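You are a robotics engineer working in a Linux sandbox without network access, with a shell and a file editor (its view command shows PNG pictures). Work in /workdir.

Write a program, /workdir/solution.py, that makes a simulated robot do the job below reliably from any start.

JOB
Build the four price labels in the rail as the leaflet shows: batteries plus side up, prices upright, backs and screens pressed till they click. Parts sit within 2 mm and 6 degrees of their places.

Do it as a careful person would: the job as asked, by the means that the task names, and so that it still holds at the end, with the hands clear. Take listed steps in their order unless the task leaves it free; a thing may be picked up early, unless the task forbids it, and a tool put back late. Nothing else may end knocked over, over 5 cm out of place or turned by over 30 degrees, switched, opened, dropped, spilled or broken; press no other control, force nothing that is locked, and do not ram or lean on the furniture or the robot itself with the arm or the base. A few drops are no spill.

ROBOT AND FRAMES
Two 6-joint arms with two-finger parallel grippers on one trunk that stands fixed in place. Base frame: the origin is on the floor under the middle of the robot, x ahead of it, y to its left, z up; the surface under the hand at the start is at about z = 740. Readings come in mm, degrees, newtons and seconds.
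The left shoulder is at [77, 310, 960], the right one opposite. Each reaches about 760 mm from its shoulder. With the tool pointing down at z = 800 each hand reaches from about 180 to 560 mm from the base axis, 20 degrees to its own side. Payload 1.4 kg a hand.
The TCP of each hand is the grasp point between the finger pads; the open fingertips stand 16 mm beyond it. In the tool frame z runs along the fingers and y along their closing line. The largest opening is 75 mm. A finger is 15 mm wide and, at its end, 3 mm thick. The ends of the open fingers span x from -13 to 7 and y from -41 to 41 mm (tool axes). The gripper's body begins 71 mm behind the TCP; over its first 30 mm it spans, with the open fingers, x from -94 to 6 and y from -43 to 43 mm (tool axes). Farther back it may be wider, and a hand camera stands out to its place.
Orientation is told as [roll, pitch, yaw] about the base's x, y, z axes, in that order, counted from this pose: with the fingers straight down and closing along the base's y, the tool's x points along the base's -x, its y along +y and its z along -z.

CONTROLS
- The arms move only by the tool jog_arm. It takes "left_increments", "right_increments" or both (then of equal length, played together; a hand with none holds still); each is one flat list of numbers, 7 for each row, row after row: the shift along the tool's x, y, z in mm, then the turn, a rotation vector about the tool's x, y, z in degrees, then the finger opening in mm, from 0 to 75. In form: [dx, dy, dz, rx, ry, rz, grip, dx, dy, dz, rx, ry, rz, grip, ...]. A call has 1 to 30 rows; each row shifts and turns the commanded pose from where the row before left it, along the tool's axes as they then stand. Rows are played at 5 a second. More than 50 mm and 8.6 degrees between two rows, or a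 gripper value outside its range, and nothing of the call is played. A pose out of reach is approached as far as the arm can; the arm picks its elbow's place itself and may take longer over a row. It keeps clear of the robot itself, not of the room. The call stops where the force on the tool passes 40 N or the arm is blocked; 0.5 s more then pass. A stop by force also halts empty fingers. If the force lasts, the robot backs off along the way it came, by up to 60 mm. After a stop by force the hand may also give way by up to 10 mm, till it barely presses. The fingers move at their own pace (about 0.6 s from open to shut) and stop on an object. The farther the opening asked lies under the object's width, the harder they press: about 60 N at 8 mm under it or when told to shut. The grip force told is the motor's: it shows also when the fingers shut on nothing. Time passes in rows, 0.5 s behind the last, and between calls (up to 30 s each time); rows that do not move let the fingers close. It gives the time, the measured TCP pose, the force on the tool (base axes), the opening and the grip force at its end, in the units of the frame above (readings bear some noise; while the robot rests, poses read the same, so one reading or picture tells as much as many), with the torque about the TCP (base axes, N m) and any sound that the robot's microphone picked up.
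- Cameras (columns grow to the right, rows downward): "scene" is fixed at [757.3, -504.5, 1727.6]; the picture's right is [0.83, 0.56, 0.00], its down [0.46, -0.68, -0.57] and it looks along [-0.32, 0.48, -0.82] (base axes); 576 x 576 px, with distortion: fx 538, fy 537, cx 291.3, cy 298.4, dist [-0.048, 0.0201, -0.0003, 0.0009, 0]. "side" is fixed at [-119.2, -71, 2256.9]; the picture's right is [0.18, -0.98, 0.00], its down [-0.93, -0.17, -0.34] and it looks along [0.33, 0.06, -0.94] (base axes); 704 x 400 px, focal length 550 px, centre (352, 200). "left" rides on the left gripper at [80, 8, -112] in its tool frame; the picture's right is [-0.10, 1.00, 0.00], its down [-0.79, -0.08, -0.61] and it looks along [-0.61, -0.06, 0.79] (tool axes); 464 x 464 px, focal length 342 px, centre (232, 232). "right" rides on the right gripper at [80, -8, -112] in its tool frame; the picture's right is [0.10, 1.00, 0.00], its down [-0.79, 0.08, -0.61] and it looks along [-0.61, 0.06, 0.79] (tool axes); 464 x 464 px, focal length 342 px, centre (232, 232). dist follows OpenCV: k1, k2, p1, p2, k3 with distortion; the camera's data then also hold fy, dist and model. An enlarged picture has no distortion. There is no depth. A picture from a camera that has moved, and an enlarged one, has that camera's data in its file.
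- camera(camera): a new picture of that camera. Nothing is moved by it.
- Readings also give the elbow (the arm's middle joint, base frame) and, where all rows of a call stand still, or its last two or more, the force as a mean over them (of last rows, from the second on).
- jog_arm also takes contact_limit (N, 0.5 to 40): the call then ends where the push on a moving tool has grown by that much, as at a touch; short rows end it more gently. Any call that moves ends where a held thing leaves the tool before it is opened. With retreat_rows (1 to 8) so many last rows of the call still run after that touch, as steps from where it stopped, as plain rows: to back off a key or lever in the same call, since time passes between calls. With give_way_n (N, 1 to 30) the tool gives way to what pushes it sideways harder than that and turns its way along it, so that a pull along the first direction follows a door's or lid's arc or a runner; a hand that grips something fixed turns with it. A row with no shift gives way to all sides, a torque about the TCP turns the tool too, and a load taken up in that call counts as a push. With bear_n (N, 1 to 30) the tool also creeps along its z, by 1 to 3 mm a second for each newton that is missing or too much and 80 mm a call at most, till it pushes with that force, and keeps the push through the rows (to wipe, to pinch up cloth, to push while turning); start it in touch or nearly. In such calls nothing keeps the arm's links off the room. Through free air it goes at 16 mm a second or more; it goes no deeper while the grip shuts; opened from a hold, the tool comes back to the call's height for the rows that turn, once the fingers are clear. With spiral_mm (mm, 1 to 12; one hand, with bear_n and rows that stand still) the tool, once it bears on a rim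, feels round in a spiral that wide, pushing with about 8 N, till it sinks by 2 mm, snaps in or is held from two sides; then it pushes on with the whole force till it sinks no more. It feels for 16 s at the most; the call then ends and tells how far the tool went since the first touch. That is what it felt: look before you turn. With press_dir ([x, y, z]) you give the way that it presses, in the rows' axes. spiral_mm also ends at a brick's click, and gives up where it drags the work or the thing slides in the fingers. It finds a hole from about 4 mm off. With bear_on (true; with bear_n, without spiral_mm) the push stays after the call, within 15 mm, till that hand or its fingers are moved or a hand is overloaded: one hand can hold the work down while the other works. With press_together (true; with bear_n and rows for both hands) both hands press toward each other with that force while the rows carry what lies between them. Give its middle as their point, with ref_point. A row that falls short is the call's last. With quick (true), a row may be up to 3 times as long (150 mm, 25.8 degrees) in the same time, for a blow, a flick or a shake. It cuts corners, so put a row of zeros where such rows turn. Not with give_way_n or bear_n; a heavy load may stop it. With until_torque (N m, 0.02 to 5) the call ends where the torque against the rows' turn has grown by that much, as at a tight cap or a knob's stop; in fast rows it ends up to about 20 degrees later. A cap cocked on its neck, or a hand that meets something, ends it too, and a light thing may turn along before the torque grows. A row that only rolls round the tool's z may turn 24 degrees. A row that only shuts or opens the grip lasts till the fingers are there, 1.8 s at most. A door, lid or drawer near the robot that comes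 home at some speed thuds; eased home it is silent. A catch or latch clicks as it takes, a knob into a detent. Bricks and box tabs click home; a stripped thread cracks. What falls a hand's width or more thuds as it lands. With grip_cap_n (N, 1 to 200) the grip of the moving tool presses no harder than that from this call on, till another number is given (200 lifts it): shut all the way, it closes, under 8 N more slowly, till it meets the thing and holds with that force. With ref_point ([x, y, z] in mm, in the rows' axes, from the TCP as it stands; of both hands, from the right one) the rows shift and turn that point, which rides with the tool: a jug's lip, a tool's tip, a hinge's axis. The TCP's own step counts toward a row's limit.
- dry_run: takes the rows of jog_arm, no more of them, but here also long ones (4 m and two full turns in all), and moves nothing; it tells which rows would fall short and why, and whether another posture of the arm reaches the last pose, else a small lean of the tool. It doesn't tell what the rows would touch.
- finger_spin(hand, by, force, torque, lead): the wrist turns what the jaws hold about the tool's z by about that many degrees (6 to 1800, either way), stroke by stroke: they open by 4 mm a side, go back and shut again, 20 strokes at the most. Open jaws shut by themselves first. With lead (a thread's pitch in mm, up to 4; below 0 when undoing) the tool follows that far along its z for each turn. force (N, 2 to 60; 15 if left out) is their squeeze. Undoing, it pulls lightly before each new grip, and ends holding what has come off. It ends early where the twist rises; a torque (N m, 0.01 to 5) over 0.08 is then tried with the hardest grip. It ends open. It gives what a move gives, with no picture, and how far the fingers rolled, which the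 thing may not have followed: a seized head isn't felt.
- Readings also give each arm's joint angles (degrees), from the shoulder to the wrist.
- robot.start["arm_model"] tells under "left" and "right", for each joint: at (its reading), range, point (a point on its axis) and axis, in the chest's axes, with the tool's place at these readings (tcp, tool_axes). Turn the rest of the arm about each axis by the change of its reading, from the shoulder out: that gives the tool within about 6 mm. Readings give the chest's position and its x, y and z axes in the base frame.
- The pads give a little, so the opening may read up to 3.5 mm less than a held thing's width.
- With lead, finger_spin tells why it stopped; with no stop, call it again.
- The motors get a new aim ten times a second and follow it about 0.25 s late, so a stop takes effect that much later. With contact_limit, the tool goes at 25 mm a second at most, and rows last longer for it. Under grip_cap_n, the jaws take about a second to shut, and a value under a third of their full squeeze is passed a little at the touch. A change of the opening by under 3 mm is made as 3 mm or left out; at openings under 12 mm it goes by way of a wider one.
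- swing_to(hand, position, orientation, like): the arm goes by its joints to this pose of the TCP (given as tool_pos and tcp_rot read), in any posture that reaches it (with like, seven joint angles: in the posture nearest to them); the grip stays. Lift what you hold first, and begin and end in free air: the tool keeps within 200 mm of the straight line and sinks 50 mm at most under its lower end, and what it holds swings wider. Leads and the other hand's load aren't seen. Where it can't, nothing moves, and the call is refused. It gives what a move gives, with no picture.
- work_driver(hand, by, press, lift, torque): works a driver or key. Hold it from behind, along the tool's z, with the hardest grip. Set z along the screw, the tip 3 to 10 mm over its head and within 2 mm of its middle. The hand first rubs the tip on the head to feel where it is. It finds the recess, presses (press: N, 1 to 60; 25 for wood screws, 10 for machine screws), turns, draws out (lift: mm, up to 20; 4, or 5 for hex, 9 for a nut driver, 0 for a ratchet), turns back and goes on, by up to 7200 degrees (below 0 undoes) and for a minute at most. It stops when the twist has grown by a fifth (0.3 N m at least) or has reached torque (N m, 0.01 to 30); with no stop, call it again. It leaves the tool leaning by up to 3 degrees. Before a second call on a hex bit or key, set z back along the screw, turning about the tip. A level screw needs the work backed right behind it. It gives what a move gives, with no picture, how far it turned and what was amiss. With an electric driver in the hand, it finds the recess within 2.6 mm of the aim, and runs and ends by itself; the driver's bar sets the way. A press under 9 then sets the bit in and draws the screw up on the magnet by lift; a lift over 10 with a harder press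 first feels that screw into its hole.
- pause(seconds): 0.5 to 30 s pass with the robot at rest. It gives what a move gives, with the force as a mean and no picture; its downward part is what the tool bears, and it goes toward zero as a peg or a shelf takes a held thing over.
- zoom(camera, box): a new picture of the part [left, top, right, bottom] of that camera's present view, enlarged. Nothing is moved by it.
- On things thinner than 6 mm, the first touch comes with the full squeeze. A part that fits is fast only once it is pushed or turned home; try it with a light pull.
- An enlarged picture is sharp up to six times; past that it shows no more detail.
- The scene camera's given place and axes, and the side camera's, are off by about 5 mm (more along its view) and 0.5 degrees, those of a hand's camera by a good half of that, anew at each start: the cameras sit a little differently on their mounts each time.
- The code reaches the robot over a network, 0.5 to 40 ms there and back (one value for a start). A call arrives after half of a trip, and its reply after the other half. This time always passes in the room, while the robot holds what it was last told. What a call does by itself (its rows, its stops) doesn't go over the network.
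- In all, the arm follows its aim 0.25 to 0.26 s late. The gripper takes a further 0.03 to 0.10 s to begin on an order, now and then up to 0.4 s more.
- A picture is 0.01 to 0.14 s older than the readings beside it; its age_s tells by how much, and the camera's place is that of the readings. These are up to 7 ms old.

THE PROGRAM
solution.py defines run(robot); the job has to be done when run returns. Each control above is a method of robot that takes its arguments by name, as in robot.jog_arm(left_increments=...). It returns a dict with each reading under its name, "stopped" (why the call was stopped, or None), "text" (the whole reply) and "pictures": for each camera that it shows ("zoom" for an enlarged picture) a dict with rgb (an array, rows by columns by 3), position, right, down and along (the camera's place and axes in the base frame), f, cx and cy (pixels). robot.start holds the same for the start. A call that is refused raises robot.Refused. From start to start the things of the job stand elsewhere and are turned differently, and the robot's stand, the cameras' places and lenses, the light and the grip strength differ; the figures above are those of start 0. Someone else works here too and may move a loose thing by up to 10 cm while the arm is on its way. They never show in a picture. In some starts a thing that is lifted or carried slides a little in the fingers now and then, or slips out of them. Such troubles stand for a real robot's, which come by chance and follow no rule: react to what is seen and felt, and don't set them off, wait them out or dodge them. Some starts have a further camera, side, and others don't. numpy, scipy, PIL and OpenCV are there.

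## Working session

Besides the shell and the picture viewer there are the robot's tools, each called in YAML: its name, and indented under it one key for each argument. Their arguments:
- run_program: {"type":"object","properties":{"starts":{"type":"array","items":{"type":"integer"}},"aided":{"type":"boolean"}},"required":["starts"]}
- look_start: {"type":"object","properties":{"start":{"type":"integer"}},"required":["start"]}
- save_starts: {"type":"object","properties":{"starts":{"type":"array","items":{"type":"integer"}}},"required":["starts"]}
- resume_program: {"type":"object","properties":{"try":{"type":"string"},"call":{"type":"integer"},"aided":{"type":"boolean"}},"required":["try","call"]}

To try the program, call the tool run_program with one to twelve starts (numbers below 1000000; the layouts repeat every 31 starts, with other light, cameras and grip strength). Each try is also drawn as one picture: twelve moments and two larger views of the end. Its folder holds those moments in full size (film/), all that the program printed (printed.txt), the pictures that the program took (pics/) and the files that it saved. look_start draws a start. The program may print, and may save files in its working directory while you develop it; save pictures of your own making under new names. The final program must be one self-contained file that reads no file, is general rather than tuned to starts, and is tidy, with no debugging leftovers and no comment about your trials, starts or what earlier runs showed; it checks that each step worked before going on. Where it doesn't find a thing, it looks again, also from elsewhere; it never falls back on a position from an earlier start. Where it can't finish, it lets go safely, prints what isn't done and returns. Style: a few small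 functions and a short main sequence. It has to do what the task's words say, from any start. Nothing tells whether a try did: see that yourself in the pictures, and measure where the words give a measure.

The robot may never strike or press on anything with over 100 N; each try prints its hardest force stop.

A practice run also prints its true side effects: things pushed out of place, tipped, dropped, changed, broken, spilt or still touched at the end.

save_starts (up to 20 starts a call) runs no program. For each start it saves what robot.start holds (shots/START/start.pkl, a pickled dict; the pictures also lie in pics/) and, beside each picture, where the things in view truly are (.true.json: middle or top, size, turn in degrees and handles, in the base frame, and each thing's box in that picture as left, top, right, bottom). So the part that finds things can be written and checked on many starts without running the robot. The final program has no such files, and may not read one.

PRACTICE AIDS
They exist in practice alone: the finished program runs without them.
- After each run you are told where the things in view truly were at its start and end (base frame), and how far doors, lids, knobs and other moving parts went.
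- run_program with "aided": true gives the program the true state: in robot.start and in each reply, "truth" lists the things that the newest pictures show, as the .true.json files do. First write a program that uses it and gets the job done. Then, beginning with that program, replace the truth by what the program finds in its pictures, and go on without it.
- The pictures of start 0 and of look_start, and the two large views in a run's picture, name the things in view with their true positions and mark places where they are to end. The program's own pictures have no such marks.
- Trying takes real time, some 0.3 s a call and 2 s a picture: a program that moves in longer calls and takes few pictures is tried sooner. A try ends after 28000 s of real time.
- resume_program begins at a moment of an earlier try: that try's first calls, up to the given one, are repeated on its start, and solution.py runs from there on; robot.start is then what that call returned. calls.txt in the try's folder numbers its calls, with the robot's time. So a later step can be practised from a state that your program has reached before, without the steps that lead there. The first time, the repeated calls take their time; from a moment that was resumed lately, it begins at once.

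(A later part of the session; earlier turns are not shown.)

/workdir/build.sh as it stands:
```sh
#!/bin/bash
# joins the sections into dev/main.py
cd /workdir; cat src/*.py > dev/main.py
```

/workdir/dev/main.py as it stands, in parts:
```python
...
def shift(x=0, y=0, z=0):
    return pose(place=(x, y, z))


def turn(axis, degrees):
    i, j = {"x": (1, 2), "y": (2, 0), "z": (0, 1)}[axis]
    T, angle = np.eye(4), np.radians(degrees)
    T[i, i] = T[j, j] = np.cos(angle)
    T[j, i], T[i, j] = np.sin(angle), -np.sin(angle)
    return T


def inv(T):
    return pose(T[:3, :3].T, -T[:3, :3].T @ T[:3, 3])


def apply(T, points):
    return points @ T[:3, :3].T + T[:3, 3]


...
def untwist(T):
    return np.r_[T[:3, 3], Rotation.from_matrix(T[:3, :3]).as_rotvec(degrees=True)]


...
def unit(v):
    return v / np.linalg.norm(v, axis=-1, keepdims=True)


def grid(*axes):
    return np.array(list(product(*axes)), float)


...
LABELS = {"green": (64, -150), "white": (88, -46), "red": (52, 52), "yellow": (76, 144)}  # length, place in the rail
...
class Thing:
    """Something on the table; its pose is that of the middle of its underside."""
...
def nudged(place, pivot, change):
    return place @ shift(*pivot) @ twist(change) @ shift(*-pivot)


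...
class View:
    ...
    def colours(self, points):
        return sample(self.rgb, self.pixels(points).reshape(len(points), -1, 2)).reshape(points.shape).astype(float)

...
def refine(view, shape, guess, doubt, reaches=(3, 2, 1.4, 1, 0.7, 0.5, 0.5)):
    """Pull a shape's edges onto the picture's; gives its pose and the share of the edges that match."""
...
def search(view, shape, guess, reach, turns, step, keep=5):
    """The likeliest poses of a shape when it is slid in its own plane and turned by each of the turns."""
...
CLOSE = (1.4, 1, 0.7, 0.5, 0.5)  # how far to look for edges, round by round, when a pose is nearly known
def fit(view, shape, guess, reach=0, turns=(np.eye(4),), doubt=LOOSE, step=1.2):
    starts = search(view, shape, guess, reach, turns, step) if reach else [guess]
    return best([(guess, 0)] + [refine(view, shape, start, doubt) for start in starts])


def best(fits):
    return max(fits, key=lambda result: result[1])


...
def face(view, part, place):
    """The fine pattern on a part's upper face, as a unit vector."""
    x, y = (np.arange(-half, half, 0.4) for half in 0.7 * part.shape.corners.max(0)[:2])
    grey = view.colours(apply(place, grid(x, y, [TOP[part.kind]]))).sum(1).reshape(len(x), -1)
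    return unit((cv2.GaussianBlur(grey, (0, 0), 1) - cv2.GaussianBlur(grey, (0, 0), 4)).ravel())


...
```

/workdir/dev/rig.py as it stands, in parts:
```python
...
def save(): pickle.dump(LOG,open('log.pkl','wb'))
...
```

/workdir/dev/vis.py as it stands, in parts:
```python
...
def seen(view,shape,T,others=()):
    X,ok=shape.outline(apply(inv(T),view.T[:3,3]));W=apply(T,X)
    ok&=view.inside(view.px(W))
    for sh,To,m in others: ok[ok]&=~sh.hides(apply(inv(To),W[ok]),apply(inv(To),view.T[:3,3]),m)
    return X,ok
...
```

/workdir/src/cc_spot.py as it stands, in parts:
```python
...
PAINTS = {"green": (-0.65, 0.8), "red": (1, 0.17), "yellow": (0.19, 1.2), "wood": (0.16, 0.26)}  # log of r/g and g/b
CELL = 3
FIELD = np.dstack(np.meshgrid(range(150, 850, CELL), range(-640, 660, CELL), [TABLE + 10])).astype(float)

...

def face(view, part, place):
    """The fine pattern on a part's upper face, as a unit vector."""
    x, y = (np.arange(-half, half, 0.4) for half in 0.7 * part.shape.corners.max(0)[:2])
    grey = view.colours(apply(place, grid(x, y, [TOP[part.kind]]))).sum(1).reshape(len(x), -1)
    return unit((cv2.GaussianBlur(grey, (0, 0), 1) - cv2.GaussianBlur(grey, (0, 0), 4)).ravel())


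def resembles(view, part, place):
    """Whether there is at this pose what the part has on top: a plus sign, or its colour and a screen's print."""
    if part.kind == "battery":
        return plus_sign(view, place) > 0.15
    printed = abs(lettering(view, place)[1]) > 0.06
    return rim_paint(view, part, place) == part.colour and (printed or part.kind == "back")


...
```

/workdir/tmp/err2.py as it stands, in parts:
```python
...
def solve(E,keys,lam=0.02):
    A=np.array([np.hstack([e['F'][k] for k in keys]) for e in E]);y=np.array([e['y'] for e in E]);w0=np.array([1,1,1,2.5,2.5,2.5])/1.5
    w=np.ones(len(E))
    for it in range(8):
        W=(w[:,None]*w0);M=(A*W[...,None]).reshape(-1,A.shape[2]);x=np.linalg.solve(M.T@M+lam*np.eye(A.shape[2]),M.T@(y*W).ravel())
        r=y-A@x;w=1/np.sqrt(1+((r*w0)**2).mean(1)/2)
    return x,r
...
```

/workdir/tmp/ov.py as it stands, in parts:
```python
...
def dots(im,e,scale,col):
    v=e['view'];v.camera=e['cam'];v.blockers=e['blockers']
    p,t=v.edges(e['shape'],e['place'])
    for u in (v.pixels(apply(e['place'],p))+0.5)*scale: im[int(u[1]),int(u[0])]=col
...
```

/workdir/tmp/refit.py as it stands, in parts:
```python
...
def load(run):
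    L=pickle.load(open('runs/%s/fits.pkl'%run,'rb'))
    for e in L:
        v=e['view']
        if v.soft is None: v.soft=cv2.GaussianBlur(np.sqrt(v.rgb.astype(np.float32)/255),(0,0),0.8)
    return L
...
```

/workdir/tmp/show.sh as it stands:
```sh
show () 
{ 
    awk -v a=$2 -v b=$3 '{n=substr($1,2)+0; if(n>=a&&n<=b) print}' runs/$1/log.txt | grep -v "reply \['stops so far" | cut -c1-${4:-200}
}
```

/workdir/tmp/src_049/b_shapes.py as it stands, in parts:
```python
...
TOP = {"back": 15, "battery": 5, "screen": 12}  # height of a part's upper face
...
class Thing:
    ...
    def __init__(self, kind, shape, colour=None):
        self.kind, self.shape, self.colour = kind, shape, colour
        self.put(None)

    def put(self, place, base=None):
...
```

```bash
cd /workdir; source tmp/show.sh; show 054_start163 54 62 200; echo =====; show 054_start165 296 412 200 | grep -vE "scan (scene|side|left|right)"
```

```text
[54 100] PLAN white label's back [724.7 451. 740. -46. ] true [([724.0, 447.0, 751.0], 134.0, 0)] None
[54 100] drag left [-24.5 -9.6 28.3] [ 13.5 77.5 41.1 26.5 -15.7 -90.8] [-131.6 -47.9 0. ]
[56 107] am [ 3.5 2.8 0.4 -0.4 0.3 0.1]
[57 110] am [ 0.1 2.3 1.7 -0.4 0.1 -0.1]
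[58 110] !! Mishap: the white label's back is not where it was expected.
[58 110] scan scene ["white label's back"]
[59 110] scan side ["white label's back"]
[61 110] found white label's back 0.76 [827. 437.6 740.1 139.2] true [([822.0, 438.0, 751.0], 139.0, 0)]
[61 110] PLAN white label's back [827. 437.6 740. 139.2] true [([822.0, 438.0, 751.0], 139.0, 0)] None
[61 110] !! Mishap: the white label's back is out of reach.
[61 110] PLAN white label's back [827. 437.6 740. 139.2] true [([822.0, 438.0, 751.0], 139.0, 0)] None
[61 110] !! Mishap: the white label's back is out of reach.
[61 110] PLAN white label's back [827. 437.6 740. 139.2] true [([822.0, 438.0, 751.0], 139.0, 0)] None
[61 110] !! Mishap: the white label's back is out of reach.
[61 110] PLAN white label's back [827. 437.6 740. 139.2] true [([822.0, 438.0, 751.0], 139.0, 0)] None
[61 110] !! Mishap: the white label's back is out of reach.
[61 110] PLAN white label's back [827. 437.6 740. 139.2] true [([822.0, 438.0, 751.0], 139.0, 0)] None
[61 110] !! Mishap: the white label's back is out of reach.
[61 110] !! Not built in: white label's back, red label's back, yellow label's back, green label's battery, white label's battery, red label's battery, yellow label's battery, green label's screen, wh
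=====
[296 558] held same [ 1.7 -0. 19.6 0.1 -0. 179.8] over seat [ 1.7 1.7 22.4 0.2 0.2 -0.3] true [ 1.8 2.8 18. -1. 1. ]
[296 558] sight rail 0.73 [-1.1 -0.4 2.6 0.5 0.4 -0.1] err [ -0.2 0.5 0.4 0.7 -2.8 0.3 10.2 -14.8 3.7]
[297 562] am [ 0.9 0.4 -1.4 0.2 -0. -0.1]
[298 565] am [-2.5 -0.1 -0.4 -0.2 -0.2 -0.2]
[299 567] am [1.6 0.8 0.9 0.1 0.3 0.2]
[300 567] held same [ 1.7 -0. 19.6 0.1 -0. 179.8] over seat [ 1.7 -0.8 9.1 0.1 -0.3 -0.2] true [ 0.7 -0. 8. 0. 0. ]
[300 567] sight rail 0.79 [ 0.5 -0.4 0.5 0.2 -0.2 0.1] err [ -0.3 0.5 0.4 0.8 -2.9 0.3 10.4 -14.5 2.9]
[301 570] am [ 0.7 -2. 0.2 -0.2 0. -0.1]
[302 573] am [-0.1 1.1 -1.1 0.3 -0.1 0.2]
[303 575] am [-0.3 0.4 0.8 0.1 0.1 0.2]
[304 575] held 0.82 [ 7.1 0.2 20.5 -12.1 0. 179.4] over seat [ 5.1 -0.6 8.3 0.1 7.7 -0.1] true [-0.6 -0.6 5. -1. 1. ]
[304 575] sight rail 0.79 [-0.3 0. -0. 0. -0.1 -0. ] err [ -0.3 0.5 0.3 0.9 -3. 0.3 10.7 -14.6 2. ]
[305 579] am [-0.3 0.1 0.1 0.2 -0. -0. ]
[306 579] held same [ 7.1 0.2 20.5 -12.1 0. 179.4] over seat [-0.3 -0. 9.9 0.2 0. 0.1] true [-6.5 0.7 0. -1. 7. ]
[306 579] sight rail 0.70 [ 0.6 -0.1 0.3 0.2 0.1 0.1] err [ -0.3 0.5 0.3 1. -3. 0.3 10.7 -14.3 1.6]
[307 582] push 3 off [-0.2 0. -6.5 -0.3 -0.4 0.4] F [0.6, 3.5, 10.4]
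[308 583] push 10 off [-1.2 0.6 -5.4 -0.4 -0.6 0.4] F [-0.8, 1.8, 16.9]
[309 600] reply ['the right tool went since the first touch: [-0.5, -0.2, 0.0]']
[309 600] felt 1 F [-4.1, -2.8, 10.6]
[313 604] review white label's screen
[315 607] am [ 0.7 2.2 -0.6 -0.1 0.1 -0.3]
[316 607] sight rail 0.63 [ 0.4 0.2 0.1 -0.4 0.3 -0. ] err [ -0.3 0.5 0.3 1. -3. 0.3 10.8 -14.2 1.4]
[316 607] inspect 0.1 due 1 0.47 [-0. 0.1 -0. 0. -0. -0.2] true [-6.9 -0.2 0. -2. 4. ]
[317 611] am [ 0. -0.9 0.3 -0. 0. -0. ]
[318 613] push 10 off [-1.5 -0. -1.9 -0. -0.6 0.4] F [-0.1, -1.2, 14.8]
[319 614] push 16 off [-2.2 0.4 -0.9 -0.1 -0.7 0.4] F [0.1, -1.1, 20.8]
[320 615] push 22 off [-2.3 1.4 0.2 -0.3 -0.7 0.4] F [-0.6, 0.8, 26.0]
[321 616] push 28 off [-2.2 4. 5. -1. -0.3 0.3] F [-0.7, -2.8, 29.3]
[322 618] push 34 off [-2.4 4.6 5.9 -1. -0.3 0.4] F [-1.5, 1.4, 35.2]
[323 619] push 0 off [-0.5 -0.7 -3.1 0.1 -0.3 0.6] F [-0.9, -0.6, 6.5]
[324 620] PLAN white label's screen [328.9 -32.7 772.5 -68.4] true [([325.0, -19.0, 780.0], -70.0, 4)] ('left', 'tilt 0', None)
[327 631] am [-0.4 0.2 3.3 0.3 0.3 0.2]
[328 631] sight rail 0.59 [-0.6 0.8 -0.5 -0.2 -0.5 -0.2] err [ 0.2 0.2 -0.1 -0.7 -0.6 -0.8 -0.9 -6.5 0.8]
[328 631] on base white label's screen 0.66 [-8.6 -0.6 2.8 2. 2.7 -0.7]
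[329 635] am [ 0.4 1.6 0.4 0. 0.2 -0.1]
[330 636] grip 43.4
[331 636] held 0.75 [ 3.1 1.6 10.1 0.1 -6.6 -0.8] over seat [-9.8 1.1 11.7 2. -3.8 -0.5] true [-8.8 0.6 0. -1. 3. ]
[333 642] am [-0.6 -1.3 0.4 0.3 -0. 0.1]
[334 642] held same [ 3.1 1.6 10.1 0.1 -6.6 -0.8] over seat [ 0.6 -1.4 20.5 -0.3 -0. -0.1] true [ 3.1 -2.1 9. 0. 1. ]
[334 642] sight rail 0.76 [-0.8 -0.3 0.5 -0.1 0. 0. ] err [ 0.2 0.3 -0. -0.8 -0.6 -0.8 -0.9 -6.6 1.3]
[335 645] am [-0.8 -0.9 -5.9 -0.4 -0.1 0.2]
[336 648] am [ 0.5 1.6 -2.4 0. -0.4 -0.3]
[337 650] am [ 0.5 1.5 -0.2 -0.4 0.5 0.2]
[338 650] held same [ 3.1 1.6 10.1 0.1 -6.6 -0.8] over seat [-0.6 1.6 10.3 0.4 0.5 -0.2] true [-0.2 0.3 0. -1. 2. ]
[338 650] sight rail 0.78 [ 1.1 -0.1 0.1 -0.1 -0.4 0.1] err [ 0.1 0.3 -0. -0.8 -0.7 -0.9 -0.8 -6.4 1.5]
[339 653] am [-0.1 -1.4 -5.6 0.1 0. -0.1]
[340 655] am [ 1.2 -0.3 -4.3 -0.1 -0.2 -0.2]
[341 658] am [ 0.5 -1.3 -4.2 -0.2 -0. -0.3]
[342 658] held same [ 3.1 1.6 10.1 0.1 -6.6 -0.8] over seat [-0.1 -1.3 14.2 0.2 -0. 0.3] true [ 0.9 -2.3 5. 0. 1. ]
[342 658] sight rail 0.79 [ 0.1 -0.3 -1.1 -0. 0.2 -0.1] err [ 0.1 0.3 -0.1 -0.7 -0.7 -0.9 -0.7 -6.6 1.2]
[343 660] reply ['heard: snap']
[343 660] am [ 1.8 1.4 0.3 -0.4 -0.1 0.2]
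[344 663] reply ['heard: pop']
[344 663] am [-2.2 -1.7 -5.6 0.9 -0.5 -0.6]
[345 665] am [-1.9 -1.6 -5.4 0.4 -0.4 -0.4]
[346 665] held same [ 3.1 1.6 10.1 0.1 -6.6 -0.8] over seat [ 2.6 -1.7 15.1 -0.4 -0.4 0.5] true [ 4.6 -3.8 5. 0. 1. ]
[346 665] sight rail 0.76 [-0.3 0.8 -0.2 0.3 0.1 -0. ] err [ 0.1 0.3 -0.1 -0.7 -0.7 -0.9 -0.7 -6.7 0.9]
[347 668] am [-1.7 -1.9 -5.2 0.5 -0.5 -0.3]
[348 670] am [ 1.6 0.9 -0.3 -0.5 0.3 0.2]
[349 673] am [ 1.6 0.8 -0.2 -0.4 0.3 0.2]
[350 673] held same [ 3.1 1.6 10.1 0.1 -6.6 -0.8] over seat [-1.6 0.9 10.4 0.3 0.3 -0.2] true [-0.2 0.3 1. -1. 0. ]
[350 673] sight rail 0.77 [ 0. -0.6 0.3 -0.1 -0.2 0. ] err [ 0.1 0.2 -0.1 -0.6 -0.7 -0.9 -0.5 -6.8 0.9]
[351 676] am [ 1.4 1.4 -0.1 -0.4 0.6 0.2]
[352 678] am [ 1.5 0.9 -0.2 -0.4 0.3 0.1]
[353 680] am [ 1.7 1.4 -0. -0.1 0.1 -0. ]
[354 680] held same [ 3.1 1.6 10.1 0.1 -6.6 -0.8] over seat [-1.7 1.4 10.3 0.1 0.1 -0. ] true [-0.2 0.3 1. 0. 0. ]
[354 680] sight rail 0.78 [ 0. -0.1 -0.1 -0.1 0. 0. ] err [ 0.1 0.2 -0.1 -0.6 -0.7 -0.9 -0.4 -6.9 0.8]
[355 684] am [ 1.4 0.9 -0.1 -0.2 0.2 0.2]
[356 686] am [ 0.7 -2. -4.1 1.3 -0. -0.6]
[357 688] am [ 0.7 -1.9 -4.1 1.1 0.1 -0.5]
[358 688] held same [ 3.1 1.6 10.1 0.1 -6.6 -0.8] over seat [-0.3 -2.1 14.1 -1. 0.1 0.6] true [ 1.4 -3.6 5. 0. 2. ]
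[358 688] sight rail 0.79 [-0.1 0.1 -0.5 0.1 0.2 -0.1] err [ 0.1 0.2 -0.1 -0.6 -0.7 -0.9 -0.4 -6.9 0.7]
[359 692] am [ 1.2 -2.1 -4.4 0.8 -0. 0.2]
[360 694] am [ 1.3 -2.1 -4.4 0.5 0.1 0.1]
[361 696] am [ 1.4 -2.3 -4.5 0.1 0.2 0.2]
[362 696] held same [ 3.1 1.6 10.1 0.1 -6.6 -0.8] over seat [-0.9 -2.3 14.7 -0.1 0.2 -0.2] true [ 0.5 -3.2 6. -1. 1. ]
[362 696] sight rail 0.83 [ 0.1 0.1 -0.2 -0.1 -0. -0. ] err [ 0.1 0.2 -0.1 -0.5 -0.7 -0.9 -0.4 -6.9 0.6]
[363 699] am [ 2.5 -0.9 -4.3 0.2 0.3 -0.1]
[364 702] am [ 2.7 -0.8 -4.3 0. 0.2 0.2]
[365 704] reply ['heard: snap']
[365 704] am [ 1.8 1.1 1. -1. 0.7 0.1]
[365 704] !! Mishap: the white label's screen can't be lined up with its seat.
[368 713] push 3 off [ 23. -13.5 -29.7 5.8 5.4 9.6] F [-2.3, 0.6, 39.1]
[374 720] PLAN white label's screen [370. 240. 740. 60.] true [([379.0, 220.0, 777.0], 44.0, 0)] ('left', 'tilt 10', None)
[376 725] am [ 9.3 -16.6 12.4 4.4 1.6 1. ]
[377 727] am [-5.8 -5.8 -2.9 1.4 -0.2 -0.6]
[378 730] am [-4.9 -1.2 -3.4 0.7 -0.3 -0.5]
[379 730] sight white label's screen 0.69 [-19.6 -12.6 0.6 -0.4 -1.3 -16.3] err [ 0.2 0.1 -0.1 -0.4 -0.6 -0.8 -0.6 -6.9 -0.2]
[379 730] !! Mishap: the white label's screen does not look as it should.
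[405 740] review white label's screen
[407 750] am [-0.7 -1. -1.8 0.1 -0.1 0. ]
[408 750] !! Mishap: the rail is not where it was expected.
[410 750] found rail 0.54 [414.3 223.1 745.7 44.3] true [([412.0, 252.0, 751.0], 44.0, 0)]
[410 750] review white label's screen
```

View /workdir/runs/054_start165/film.png

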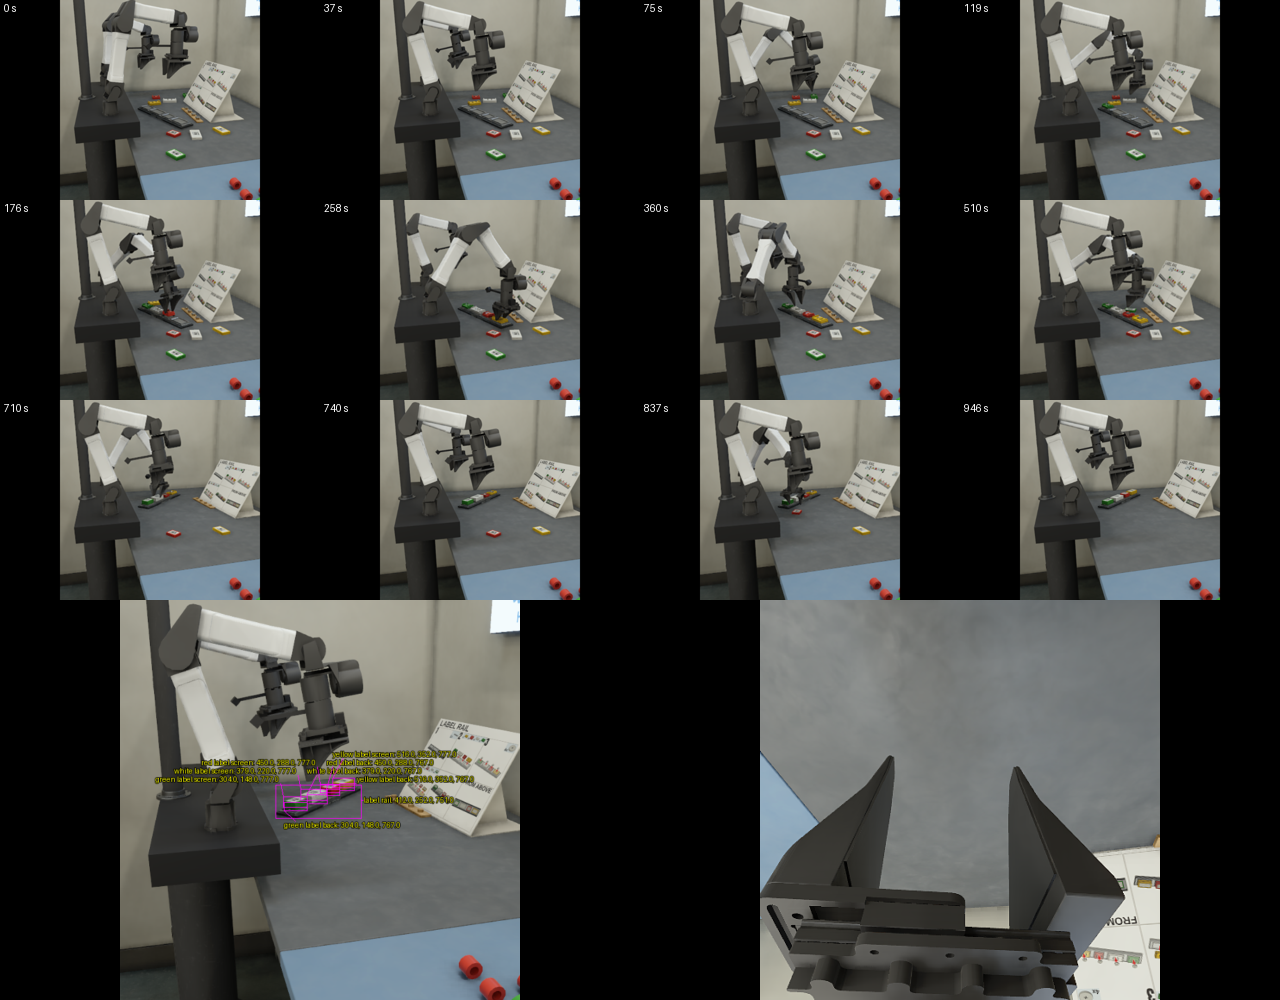

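```bash
cd /workdir; source tmp/show.sh; show 054_start165 280 296 200 | grep -vE "scan (scene|side|left|right)| am "; cat tmp/ov.py; python - <<'E'
import sys,pickle;sys.path[:0]=['dev','tmp']
from harness import *
L=pickle.load(open('runs/054_start165/fits.pkl','rb'))
for i,e in enumerate(L):
    if 285<=e['n']<=331 and len(e['shape'].solids)==1: print(i,e['n'],'%.2f'%e['match'],untwist(inv(e['guess'])@e['place']))
E
```

```text
[280 530] push 10 off [ 0.6 -0.7 -0.6 -0.1 0.2 0.4] F [1.3, 0.7, 14.3]
[281 532] push 16 off [ 0.7 -1. 0.1 -0.1 0.3 0.4] F [0.4, -0.5, 20.1]
[282 533] reply ['heard: snap']
[282 533] push 22 off [ 0.9 -0.7 1.4 -0. 0.3 0.4] F [-1.3, 1.3, 26.5]
[283 534] push 0 off [ 0.6 -0.2 -0.2 -0.2 0.3 0.4] F [-3.1, 1.2, 5.1]
[286 537] PLAN white label's screen [ 425. -371.5 740. -103.2] true [([422.0, -359.0, 746.0], -103.0, 0)] ('right', 'tilt 0', None)
[290 548] sight white label's screen 0.97 [-4.2 -1.4 -0.8 0.2 -0.5 -0. ] err [ -0.2 0.4 0.4 0.7 -2.8 0.4 9.7 -14.8 3.5]
[292 552] grip 43.0
[293 552] held 0.96 [ 1.7 -0. 19.6 0.1 -0. 179.8] over seat [347.8 -34.3 -32.4 0.3 -0.4 -34.9] true [345. -36.7 -31. -35. 0. ]
[296 558] held same [ 1.7 -0. 19.6 0.1 -0. 179.8] over seat [ 1.7 1.7 22.4 0.2 0.2 -0.3] true [ 1.8 2.8 18. -1. 1. ]
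[296 558] sight rail 0.73 [-1.1 -0.4 2.6 0.5 0.4 -0.1] err [ -0.2 0.5 0.4 0.7 -2.8 0.3 10.2 -14.8 3.7]
"""overlay fits: ov.py run out cols n1 n2 ..."""
import sys,pickle;sys.path.insert(0,'/workdir/dev')
from main import *
from PIL import Image
def draw(e,scale=1.0):
    v=e['view'];v.camera=e['cam'];v.blockers=e['blockers']
    im=cv2.resize(v.rgb,None,fx=scale,fy=scale,interpolation=cv2.INTER_AREA if scale<1 else cv2.INTER_CUBIC).copy()
    return im
def dots(im,e,scale,col):
    v=e['view'];v.camera=e['cam'];v.blockers=e['blockers']
    p,t=v.edges(e['shape'],e['place'])
    for u in (v.pixels(apply(e['place'],p))+0.5)*scale: im[int(u[1]),int(u[0])]=col
if __name__=='__main__':
    L=pickle.load(open('runs/%s/fits.pkl'%sys.argv[1],'rb'));cols=int(sys.argv[2]);size=int(sys.argv[3]);ims=[]
    for n in map(int,sys.argv[4:]):
        E=[e for e in L if e['n']==n];sc=size/E[0]['view'].rgb.shape[0];im=draw(E[0],sc);best={}
        for e in E:
            k=len(e['shape'].points)
            if k not in best or e['match']>best[k]['match']: best[k]=e
        for e,c in zip(best.values(),[(255,0,255),(0,255,255),(255,255,0),(255,0,0)]*9): dots(im,e,sc,c)
        cv2.putText(im,'%d '%n+' '.join('%.2f'%e['match'] for e in best.values()),(3,12),0,0.4,(255,255,0));ims.append(im[:size,:size])
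    while len(ims)%cols: ims.append(ims[0]*0)
    Image.fromarray(np.vstack([np.hstack(ims[i:i+cols]) for i in range(0,len(ims),cols)])).save('tmp/m.png')
214 290 0.97 [-4.2 -1.4 -0.8  0.2 -0.5 -0. ]
215 290 0.97 [ 0.  0.  0.  0. -0.  0.]
216 290 0.97 [-4.2 -1.4 -0.8  0.2 -0.5 -0. ]
223 304 0.79 [-0.2 -0.  -0.4  0.   1.2 -0.3]
224 304 0.82 [ 5.4 -0.2 -0.9 -0.   7.8  0.1]
225 304 0.77 [ 6.3  1.4  0.3 -0.1  0.9 -0.2]
238 328 0.66 [-8.6 -0.6  2.8  2.   2.7 -0.7]
239 331 0.72 [ 0.3  0.1  3.5 -0.3 -4.8  0.6]
240 331 0.72 [ 0.1  0.1  0.8 -0.3 -4.6  0.7]
241 331 0.75 [-1.6  1.6  5.8 -0.1 -6.6  0.8]
```

```bash
cd /workdir; python - <<'E'
import sys,pickle;sys.path[:0]=['dev','tmp']
from harness import *
from ov import dots
from PIL import Image
L=pickle.load(open('runs/054_start165/fits.pkl','rb'))
print([(i,e['n'],len(e['shape'].solids)) for i,e in enumerate(L) if 293<=e['n']<=331])
ims=[]
def pic(i,js):
    e=L[i];v=e['view'];sc=1.3
    im=cv2.resize(v.rgb,None,fx=sc,fy=sc,interpolation=cv2.INTER_CUBIC).copy()
    for j,c in zip(js,[(255,0,255),(0,200,255)]): dots(im,L[j],sc,c)
    cv2.putText(im,str(e['n']),(3,14),0,0.5,(255,255,0));return im[60:560,50:550]
i300=[i for i,e in enumerate(L) if e['n']==300][0]
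Image.fromarray(np.vstack([np.hstack([pic(i300,[]),pic(223,[223,224])]),np.hstack([pic(238,[238]),pic(241,[241])])])).save('tmp/m.png')
E
```

```text
[(217, 296, 59), (218, 296, 59), (219, 296, 59), (220, 300, 59), (221, 300, 59), (222, 300, 59), (223, 304, 1), (224, 304, 1), (225, 304, 1), (226, 304, 59), (227, 304, 59), (228, 304, 59), (229, 306, 59), (230, 306, 59), (231, 306, 59), (232, 316, 59), (233, 316, 59), (234, 316, 59), (235, 328, 59), (236, 328, 59), (237, 328, 59), (238, 328, 1), (239, 331, 1), (240, 331, 1), (241, 331, 1)]
```

View /workdir/tmp/m.png

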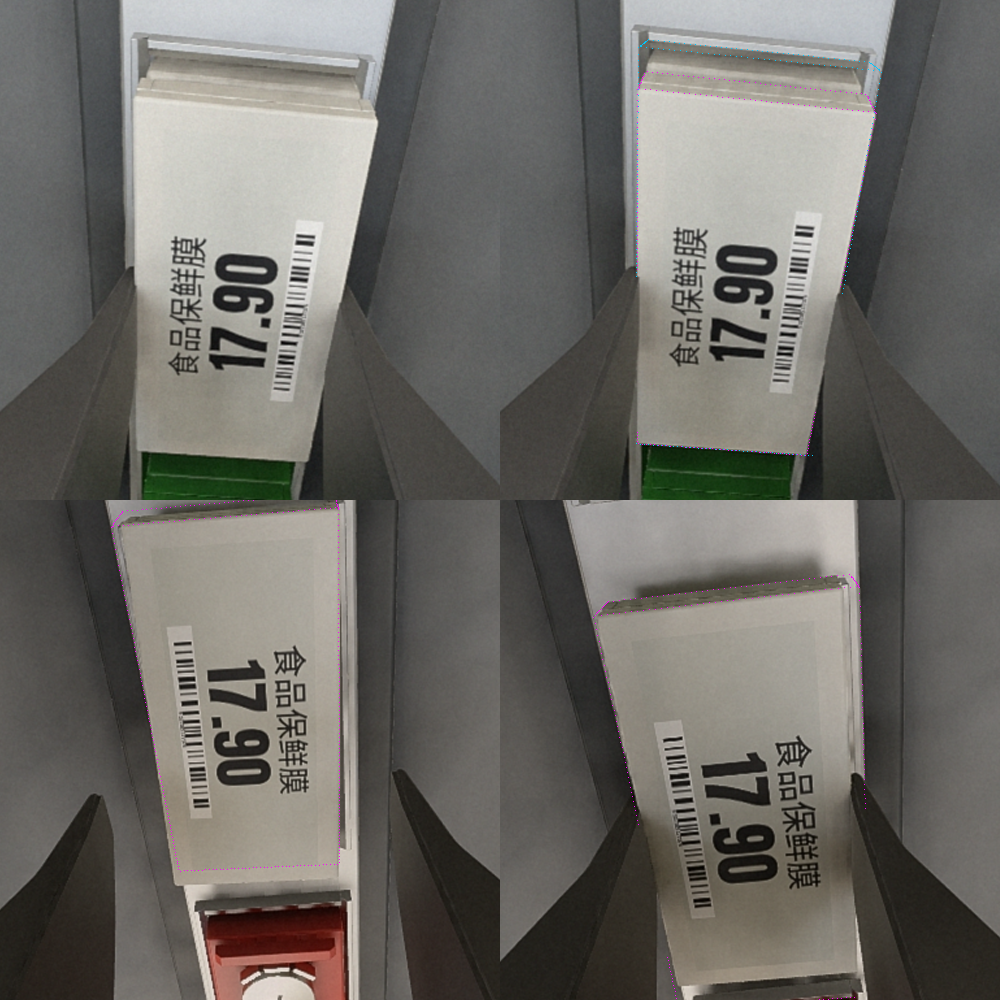

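```bash
cd /workdir; du -sh runs; ls -la runs/054_start165/fits.pkl; cat > tmp/heldset.py <<'E'
"""views of held parts over the rail: (run, n, view, shape, place, earlier view, earlier place)"""
import sys,pickle,glob;sys.path[:0]=['dev','tmp']
from harness import *
out=[]
for d in sorted(glob.glob('runs/03[5-8]*')+glob.glob('runs/054*')):
    try: L=pickle.load(open(d+'/fits.pkl','rb'))
    except Exception as x: print(d,x);continue
    prev=None;seen=set()
    for e in L:
        if e['n'] in seen or not e['blockers'] or e['blockers'][-1][2]!=1 or len(e['shape'].solids)<18: continue
        seen.add(e['n']);sh,pl,_=e['blockers'][-1];size=np.ptp(sh.corners,axis=0)
        if size[0]<30: prev=None;continue
        kind='screen' if len(sh.solids)==1 else 'back';col=min(LABELS,key=lambda c:abs(LABELS[c][0]-size[0]))
        v=e['view'];v.camera=e['cam'];v.blockers=[b for b in e['blockers'][:-1] if len(b[0].solids)==5];v.soft=None
        cur=dict(run=d[5:],n=e['n'],view=v,kind=kind,colour=col,place=pl)
        if prev and (prev['kind'],prev['colour'])==(kind,col) and not prev.get('used'):
            rel=untwist(inv(inv(prev['view'].camera)@prev['place'])@inv(v.camera)@pl)
            if np.abs(rel).max()<0.01: out.append((prev,cur));cur['used']=True
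        prev=cur
print(len(out));pickle.dump(out,open('tmp/held.pkl','wb'))
import collections;print(collections.Counter((b['kind'],b['colour']) for a,b in out))
E
python tmp/heldset.py; ls -la tmp/held.pkl
python - <<'E'
import glob,re
# re-measurements of a held back or screen during alignment
for f in sorted(glob.glob('/workdir/runs/03[3-8]*/log.txt')+glob.glob('/workdir/runs/054*/log.txt')):
    last=None;kind=None
    for l in open(f):
        if 'PLAN' in l: kind=' '.join(l.split()[3:6]);last=None
        m=re.search(r'held (\S+) \[([^\]]*)\]',l)
        if m:
            h=[float(x) for x in m.group(2).split()]
            if last and m.group(1)!='same' and 'battery' not in kind and max(abs(a-b) for a,b in zip(h[:3],last[:3]))>1.2: print(f[14:27],kind,last,l.strip()[:150])
            last=h
E
```

```text
8.8G	runs
-rw-r--r-- 1 agent agent 98403649 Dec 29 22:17 runs/054_start165/fits.pkl
234
Counter({('screen', 'white'): 33, ('screen', 'yellow'): 33, ('back', 'green'): 30, ('back', 'red'): 29, ('back', 'yellow'): 28, ('screen', 'green'): 28, ('back', 'white'): 27, ('screen', 'red'): 26})
-rw-r--r-- 1 agent agent 309991509 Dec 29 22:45 tmp/held.pkl
033_start118/ yellow label's screen [4.2, -0.1, 20.7, 0.9, 0.0, 179.9] [351 738] held 0.93 [ 4.2 -0.1 22.8 -0.8 0.1 179.9] over seat [-0.1 -1.3 19.6 -0.1 1.3 0.3] true [-1. -2. 18. 0. 2.]
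036_start136/ yellow label's screen [4.1, -0.1, 20.5, 15.3, -0.1, 179.1] [271 521] held 0.95 [ 4. 0.1 22. 13.6 -0.1 179.5] over seat [ 0.5 -1.2 19.6 0.1 1.1 -0.1] true [-1. -1.5 19. 0. 1. ]
036_start139/ red label's screen [3.2, 0.0, 20.4, -16.0, -0.0, -179.2] [265 533] held 0.93 [ 3.9 0. 22.6 -15.3 -0.1 -179.3] over seat [ 0.4 -0.4 7.6 0.1 0.7 -0.2] true [ 0. -1. 6. 0. 1.]
036_start140/ white label's screen [2.1, -0.1, 18.5, 0.1, 9.8, -0.2] [226 447] held 0.93 [ 2.5 0. 22.3 0. 8.5 -0. ] over seat [-1.6 0.9 18.7 -0.2 -1.2 -0.1] true [-3.2 1.6 18. 0. 1. ]
054_start165/ white label's screen [1.7, -0.0, 19.6, 0.1, -0.0, 179.8] [304 575] held 0.82 [ 7.1 0.2 20.5 -12.1 0. 179.4] over seat [ 5.1 -0.6 8.3 0.1 7.7 -0.1] true [-0.6 -0.6 5. -1. 1. ]
054_start165/ red label's screen [1.5, 0.0, 21.5, 0.1, -0.0, -0.3] [445 855] held 0.76 [ 1.4 0. 22.9 -0. 1.4 -0.1] over seat [ 1.1 1.9 17.6 0.8 1.3 -0.2] true [ 0.3 0.9 17. 0. 2. ]
```

```bash
cd /workdir; cat > tmp/heldtest.py <<'E'
import sys,pickle,time;sys.path[:0]=['dev','tmp']
from harness import *
D=pickle.load(open('tmp/held.pkl','rb'));rng=np.random.default_rng(0)
P={(k,c):Thing(k,f(l),c) for k,f in(('back',back_shape),('screen',screen_shape)) for c,(l,_) in LABELS.items()}
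def soft(v): v.soft=cv2.GaussianBlur(np.sqrt(v.rgb.astype(np.float32)/255),(0,0),0.8)
doubt=(4,1,3,0.6,4,0.6);pitches=[turn('y',a) for a in range(-12,13,4)]
def old(view,part,guess,ref):
    place,match=refine(view,part.shape,guess,doubt,CLOSE)
    if match<0.75: place,match=best([(place,match+0.1)]+[fit(view,part.shape,guess@shift(z=z),10,pitches,doubt,0.8) for z in(-3,0,3)])
    return place
def choose(view,part,guess,ref):
    fits=[refine(view,part.shape,guess,doubt,CLOSE)]+[refine(view,part.shape,s,doubt) for z in(-3,0,3) for s in search(view,part.shape,guess@shift(z=z),10,pitches,0.8)]
    return max(fits,key=lambda r:r[1]+ref@face(view,part,r[0]))[0]
def seek(view,part,guess,ref):
    starts=[guess@shift(x,0,z)@turn('y',p) for x,z,p in grid(np.arange(-8,8.1,0.7),(-4,-2,0,2,4),range(-12,13,4))]
    starts=sorted(starts,key=lambda T:-ref@face(view,part,T))[:4]
    return max([refine(view,part.shape,s,doubt,CLOSE) for s in starts],key=lambda r:r[1]+ref@face(view,part,r[0]))[0]
sel=[d for d in D if d[1]['colour']=='white']+[d for d in D if d[1]['colour']!='white'][::5]
res={}
for a,b in sel[int(sys.argv[1])::2]:
    part=P[b['kind'],b['colour']];soft(b['view']);ref=face(a['view'],part,a['place'])
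    for big in(0,1):
        guess=b['place']@shift(rng.uniform(-1,1)*(1+4*big),0,rng.uniform(1,4.5))@turn('y',rng.uniform(-1,1)*(2+6*big))
        for f in(old,choose,seek):
            t=time.time();T=f(b['view'],part,guess,ref);e=untwist(inv(b['place'])@T)
            res.setdefault((b['kind'],b['colour']=='white',big,f.__name__),[]).append(np.r_[np.abs(e[[0,2,4]]),ref@face(b['view'],part,T),time.time()-t])
    b['view'].soft=None
pickle.dump(res,open('tmp/res%s.pkl'%sys.argv[1],'wb'))
E
export OMP_NUM_THREADS=1 OPENBLAS_NUM_THREADS=1; timeout 560 python tmp/heldtest.py 0 & timeout 560 python tmp/heldtest.py 1; wait
cat > tmp/heldsum.py <<'E'
import pickle,numpy as np
np.set_printoptions(precision=2,suppress=True)
a,b=(pickle.load(open('tmp/res%d.pkl'%i,'rb')) for i in(0,1))
for k in sorted(a):
    r=np.array(a[k]+b[k]);print(k,len(r),'bad',int((r[:,:3]>(1,1.8,2)).any(1).sum()),'max',r[:,:3].max(0),'face',np.percentile(r[:,3],(0,10,50)),'%.1fs'%r[:,4].mean())
E
python tmp/heldsum.py
```

```text
('back', False, 0, 'choose') 18 bad 0 max [0.88 0.9  0.66] face [0.96 0.97 0.99] 0.9s
('back', False, 0, 'old') 18 bad 1 max [1.28 1.2  0.63] face [0.89 0.97 0.99] 0.7s
('back', False, 0, 'seek') 18 bad 0 max [0.7  0.82 0.6 ] face [0.96 0.97 0.99] 3.3s
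('back', False, 1, 'choose') 18 bad 0 max [0.77 0.89 0.65] face [0.96 0.97 0.99] 0.9s
('back', False, 1, 'old') 18 bad 0 max [0.96 0.92 0.65] face [0.91 0.97 0.99] 0.8s
('back', False, 1, 'seek') 18 bad 0 max [0.75 0.87 0.64] face [0.96 0.97 0.99] 3.4s
('back', True, 0, 'choose') 27 bad 5 max [1.8  1.97 1.39] face [0.92 0.94 0.97] 0.9s
('back', True, 0, 'old') 27 bad 5 max [1.8  1.97 1.39] face [0.91 0.93 0.97] 0.8s
('back', True, 0, 'seek') 27 bad 2 max [1.42 1.78 1.33] face [0.93 0.94 0.98] 4.3s
('back', True, 1, 'choose') 27 bad 3 max [1.73 1.88 1.4 ] face [0.9  0.94 0.98] 0.9s
('back', True, 1, 'old') 27 bad 3 max [1.73 1.68 1.33] face [0.9  0.93 0.97] 0.8s
('back', True, 1, 'seek') 27 bad 3 max [1.47 1.85 1.39] face [0.93 0.95 0.98] 4.2s
('screen', False, 0, 'choose') 17 bad 2 max [2.19 3.16 1.86] face [0.64 0.84 0.98] 0.7s
('screen', False, 0, 'old') 17 bad 3 max [2.44 2.42 9.52] face [0.19 0.54 0.98] 0.4s
('screen', False, 0, 'seek') 17 bad 1 max [1.58 2.18 1.43] face [0.88 0.94 0.99] 3.2s
('screen', False, 1, 'choose') 17 bad 3 max [2.27 3.27 2.37] face [0.63 0.69 0.98] 0.7s
('screen', False, 1, 'old') 17 bad 7 max [2.47 5.14 3.04] face [-0.05  0.13  0.96] 0.5s
('screen', False, 1, 'seek') 17 bad 1 max [1.63 2.26 1.5 ] face [0.88 0.94 0.99] 3.1s
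('screen', True, 0, 'choose') 33 bad 15 max [10.03  6.94  3.27] face [0.14 0.23 0.92] 0.7s
('screen', True, 0, 'old') 33 bad 15 max [10.03  6.91  6.25] face [-0.15 -0.03  0.57] 0.3s
('screen', True, 0, 'seek') 33 bad 1 max [2.08 3.51 1.6 ] face [0.67 0.84 0.99] 4.4s
('screen', True, 1, 'choose') 33 bad 15 max [ 4.67  4.76 14.2 ] face [0.   0.3  0.94] 0.7s
('screen', True, 1, 'old') 33 bad 16 max [7.36 8.4  7.87] face [-0.24 -0.08  0.79] 0.6s
('screen', True, 1, 'seek') 33 bad 2 max [1.5  1.3  3.27] face [0.82 0.92 0.99] 4.4s
```

```bash
cd /workdir; python - <<'E'
def edit(p,*pairs):
    s=open(p).read()
    for a,b in pairs:
        assert s.count(a)==1,(a,s.count(a));s=s.replace(a,b)
    open(p,'w').write(s)
s=open('src/cc_spot.py').read()
old=s[s.index('def face('):s.index('def resembles(')]
edit('src/cc_spot.py',(old,'''def face(view, part, place, margin=0):
    """The fine pattern on a part's upper face and a margin round it, as a picture of unit norm."""
    x, y = (GRAIN * np.arange(-count, count + 1) for count in (0.7 * part.shape.corners.max(0)[:2] + margin) // GRAIN)
    grey = view.colours(apply(place, grid(x, y, [TOP[part.kind]]))).sum(1).reshape(len(x), -1)
    pattern = cv2.GaussianBlur(grey, (0, 0), 1) - cv2.GaussianBlur(grey, (0, 0), 4)
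    return (pattern / (np.linalg.norm(pattern) + 1e-9)).astype(np.float32)


def trace(view, part, guess, reach, turns, doubt):
    """The pose near a guess at which a part shows the face that was noted for it, and how alike the two are."""
    top, found = np.array([0, 0, TOP[part.kind]]), []
    for turned in turns:
        start = guess @ shift(*top) @ turned @ shift(*-top)
        score = cv2.matchTemplate(face(view, part, start, reach), part.face, cv2.TM_CCOEFF_NORMED)
        cells = np.unravel_index(score.argmax(), score.shape) - np.array(score.shape) // 2
        found.append((start @ shift(*GRAIN * cells), score.max()))
    start, change, prior = best(found)[0], np.zeros(6), np.diag(0.01 ** 2 / np.square(doubt))
    for _ in range(10):
        seen, *moved = (face(view, part, nudged(start, top, change + e)).ravel() for e in 0.1 * np.eye(7, 6, -1))
        slopes = (np.array(moved) - seen) / 0.1
        change += np.linalg.solve(slopes @ slopes.T + prior, slopes @ (part.face.ravel() - seen) - prior @ change)
    return nudged(start, top, change), np.vdot(seen, part.face)


'''),('CELL = 3\n','CELL, GRAIN = 3, 0.4  # mm between the samples of the table, and of a part\'s face\n'))
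edit('src/b_shapes.py',('''        self.kind, self.shape, self.colour = kind, shape, colour
''','''        self.kind, self.shape, self.colour = kind, shape, colour
        self.face = None  # how its upper face looked in the fingers
'''))
E
./build.sh; cat > tmp/heldtest.py <<'E'
import sys,pickle,time;sys.path[:0]=['dev','tmp']
from harness import *
D=pickle.load(open('tmp/held.pkl','rb'));rng=np.random.default_rng(0)
P={(k,c):Thing(k,f(l),c) for k,f in(('back',back_shape),('screen',screen_shape)) for c,(l,_) in LABELS.items()}
doubt=(4,1,3,0.6,4,0.6);pitches=[turn('y',a) for a in range(-12,13,4)]
sel=[d for d in D if d[1]['colour']=='white']+[d for d in D if d[1]['colour']!='white'][::2]
res={}
for a,b in sel[int(sys.argv[1])::2]:
    part=P[b['kind'],b['colour']];part.face=face(a['view'],part,a['place'])
    for big in(0,1):
        guess=b['place']@shift(rng.uniform(-1,1)*(1+4*big),0,rng.uniform(1,4.5))@turn('y',rng.uniform(-1,1)*(2+6*big))
        t=time.time();T,m=trace(b['view'],part,guess,10,pitches,doubt);e=untwist(inv(b['place'])@T)
        res.setdefault((b['kind'],b['colour']=='white',big,'trace'),[]).append(np.r_[np.abs(e[[0,2,4]]),m,time.time()-t])
pickle.dump(res,open('tmp/res%s.pkl'%sys.argv[1],'wb'))
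E
export OMP_NUM_THREADS=1 OPENBLAS_NUM_THREADS=1; timeout 560 python tmp/heldtest.py 0 & timeout 560 python tmp/heldtest.py 1; wait; python tmp/heldsum.py
```

```text
('back', False, 0, 'trace') 45 bad 24 max [20.14  9.62  4.63] face [0.63 0.94 0.98] 0.3s
('back', False, 1, 'trace') 45 bad 24 max [27.42  8.94  3.2 ] face [0.21 0.95 0.98] 0.3s
('back', True, 0, 'trace') 27 bad 20 max [12.03  6.3   8.01] face [0.31 0.92 0.98] 0.4s
('back', True, 1, 'trace') 27 bad 18 max [16.58  6.44  5.03] face [0.32 0.92 0.98] 0.4s
('screen', False, 0, 'trace') 42 bad 18 max [4.02 3.99 3.07] face [0.94 0.96 1.  ] 0.3s
('screen', False, 1, 'trace') 42 bad 17 max [4.98 4.06 3.93] face [0.94 0.96 1.  ] 0.3s
('screen', True, 0, 'trace') 33 bad 16 max [6.06 4.25 3.03] face [0.9  0.94 0.99] 0.4s
('screen', True, 1, 'trace') 33 bad 17 max [12.74  7.82  7.79] face [0.16 0.95 0.99] 0.4s
```

```bash
cd /workdir; python - <<'E'
s=open('src/cc_spot.py').read()
a=s.index('    start, change, prior = best(found)');b=s.index('def resembles(')
s=s[:a]+'''    start, change, prior = best(found)[0], np.zeros(6), np.diag(0.01 ** 2 / np.square(doubt))
    probes = np.diag([0.2, 0.2, 1, 1, 1, 1])
    probes[2, :3] = unit(top - apply(inv(start), view.camera[:3, 3]))  # along the line of sight, where little shows
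    for _ in range(8):
        faces = np.array([face(view, part, nudged(start, top, change + e)).ravel() for e in (*probes, *-probes, 0)])
        slopes, miss = np.linalg.solve(probes, faces[:6] - faces[6:12]) / 2, part.face.ravel() - faces[12]
        change += np.linalg.solve(slopes @ slopes.T + prior, slopes @ miss - prior @ change)
    return nudged(start, top, change), np.vdot(faces[12], part.face)


'''+s[b:]
open('src/cc_spot.py','w').write(s)
E
./build.sh; export OMP_NUM_THREADS=1 OPENBLAS_NUM_THREADS=1; timeout 560 python tmp/heldtest.py 0 & timeout 560 python tmp/heldtest.py 1; wait; python tmp/heldsum.py
```

```text
('back', False, 0, 'trace') 45 bad 0 max [0.83 0.58 0.6 ] face [0.94 0.97 0.99] 0.4s
('back', False, 1, 'trace') 45 bad 2 max [6.59 2.41 4.98] face [0.25 0.96 0.99] 0.4s
('back', True, 0, 'trace') 27 bad 1 max [2.42 3.2  7.02] face [0.43 0.94 0.99] 0.6s
('back', True, 1, 'trace') 27 bad 1 max [1.52 1.49 2.91] face [0.56 0.94 0.99] 0.6s
('screen', False, 0, 'trace') 42 bad 0 max [0.04 0.03 0.1 ] face [0.99 1.   1.  ] 0.4s
('screen', False, 1, 'trace') 42 bad 0 max [0.04 0.04 0.09] face [0.99 1.   1.  ] 0.4s
('screen', True, 0, 'trace') 33 bad 0 max [0.11 0.12 1.04] face [1. 1. 1.] 0.6s
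('screen', True, 1, 'trace') 33 bad 2 max [8.31 5.29 8.14] face [0.18 1.   1.  ] 0.6s
```

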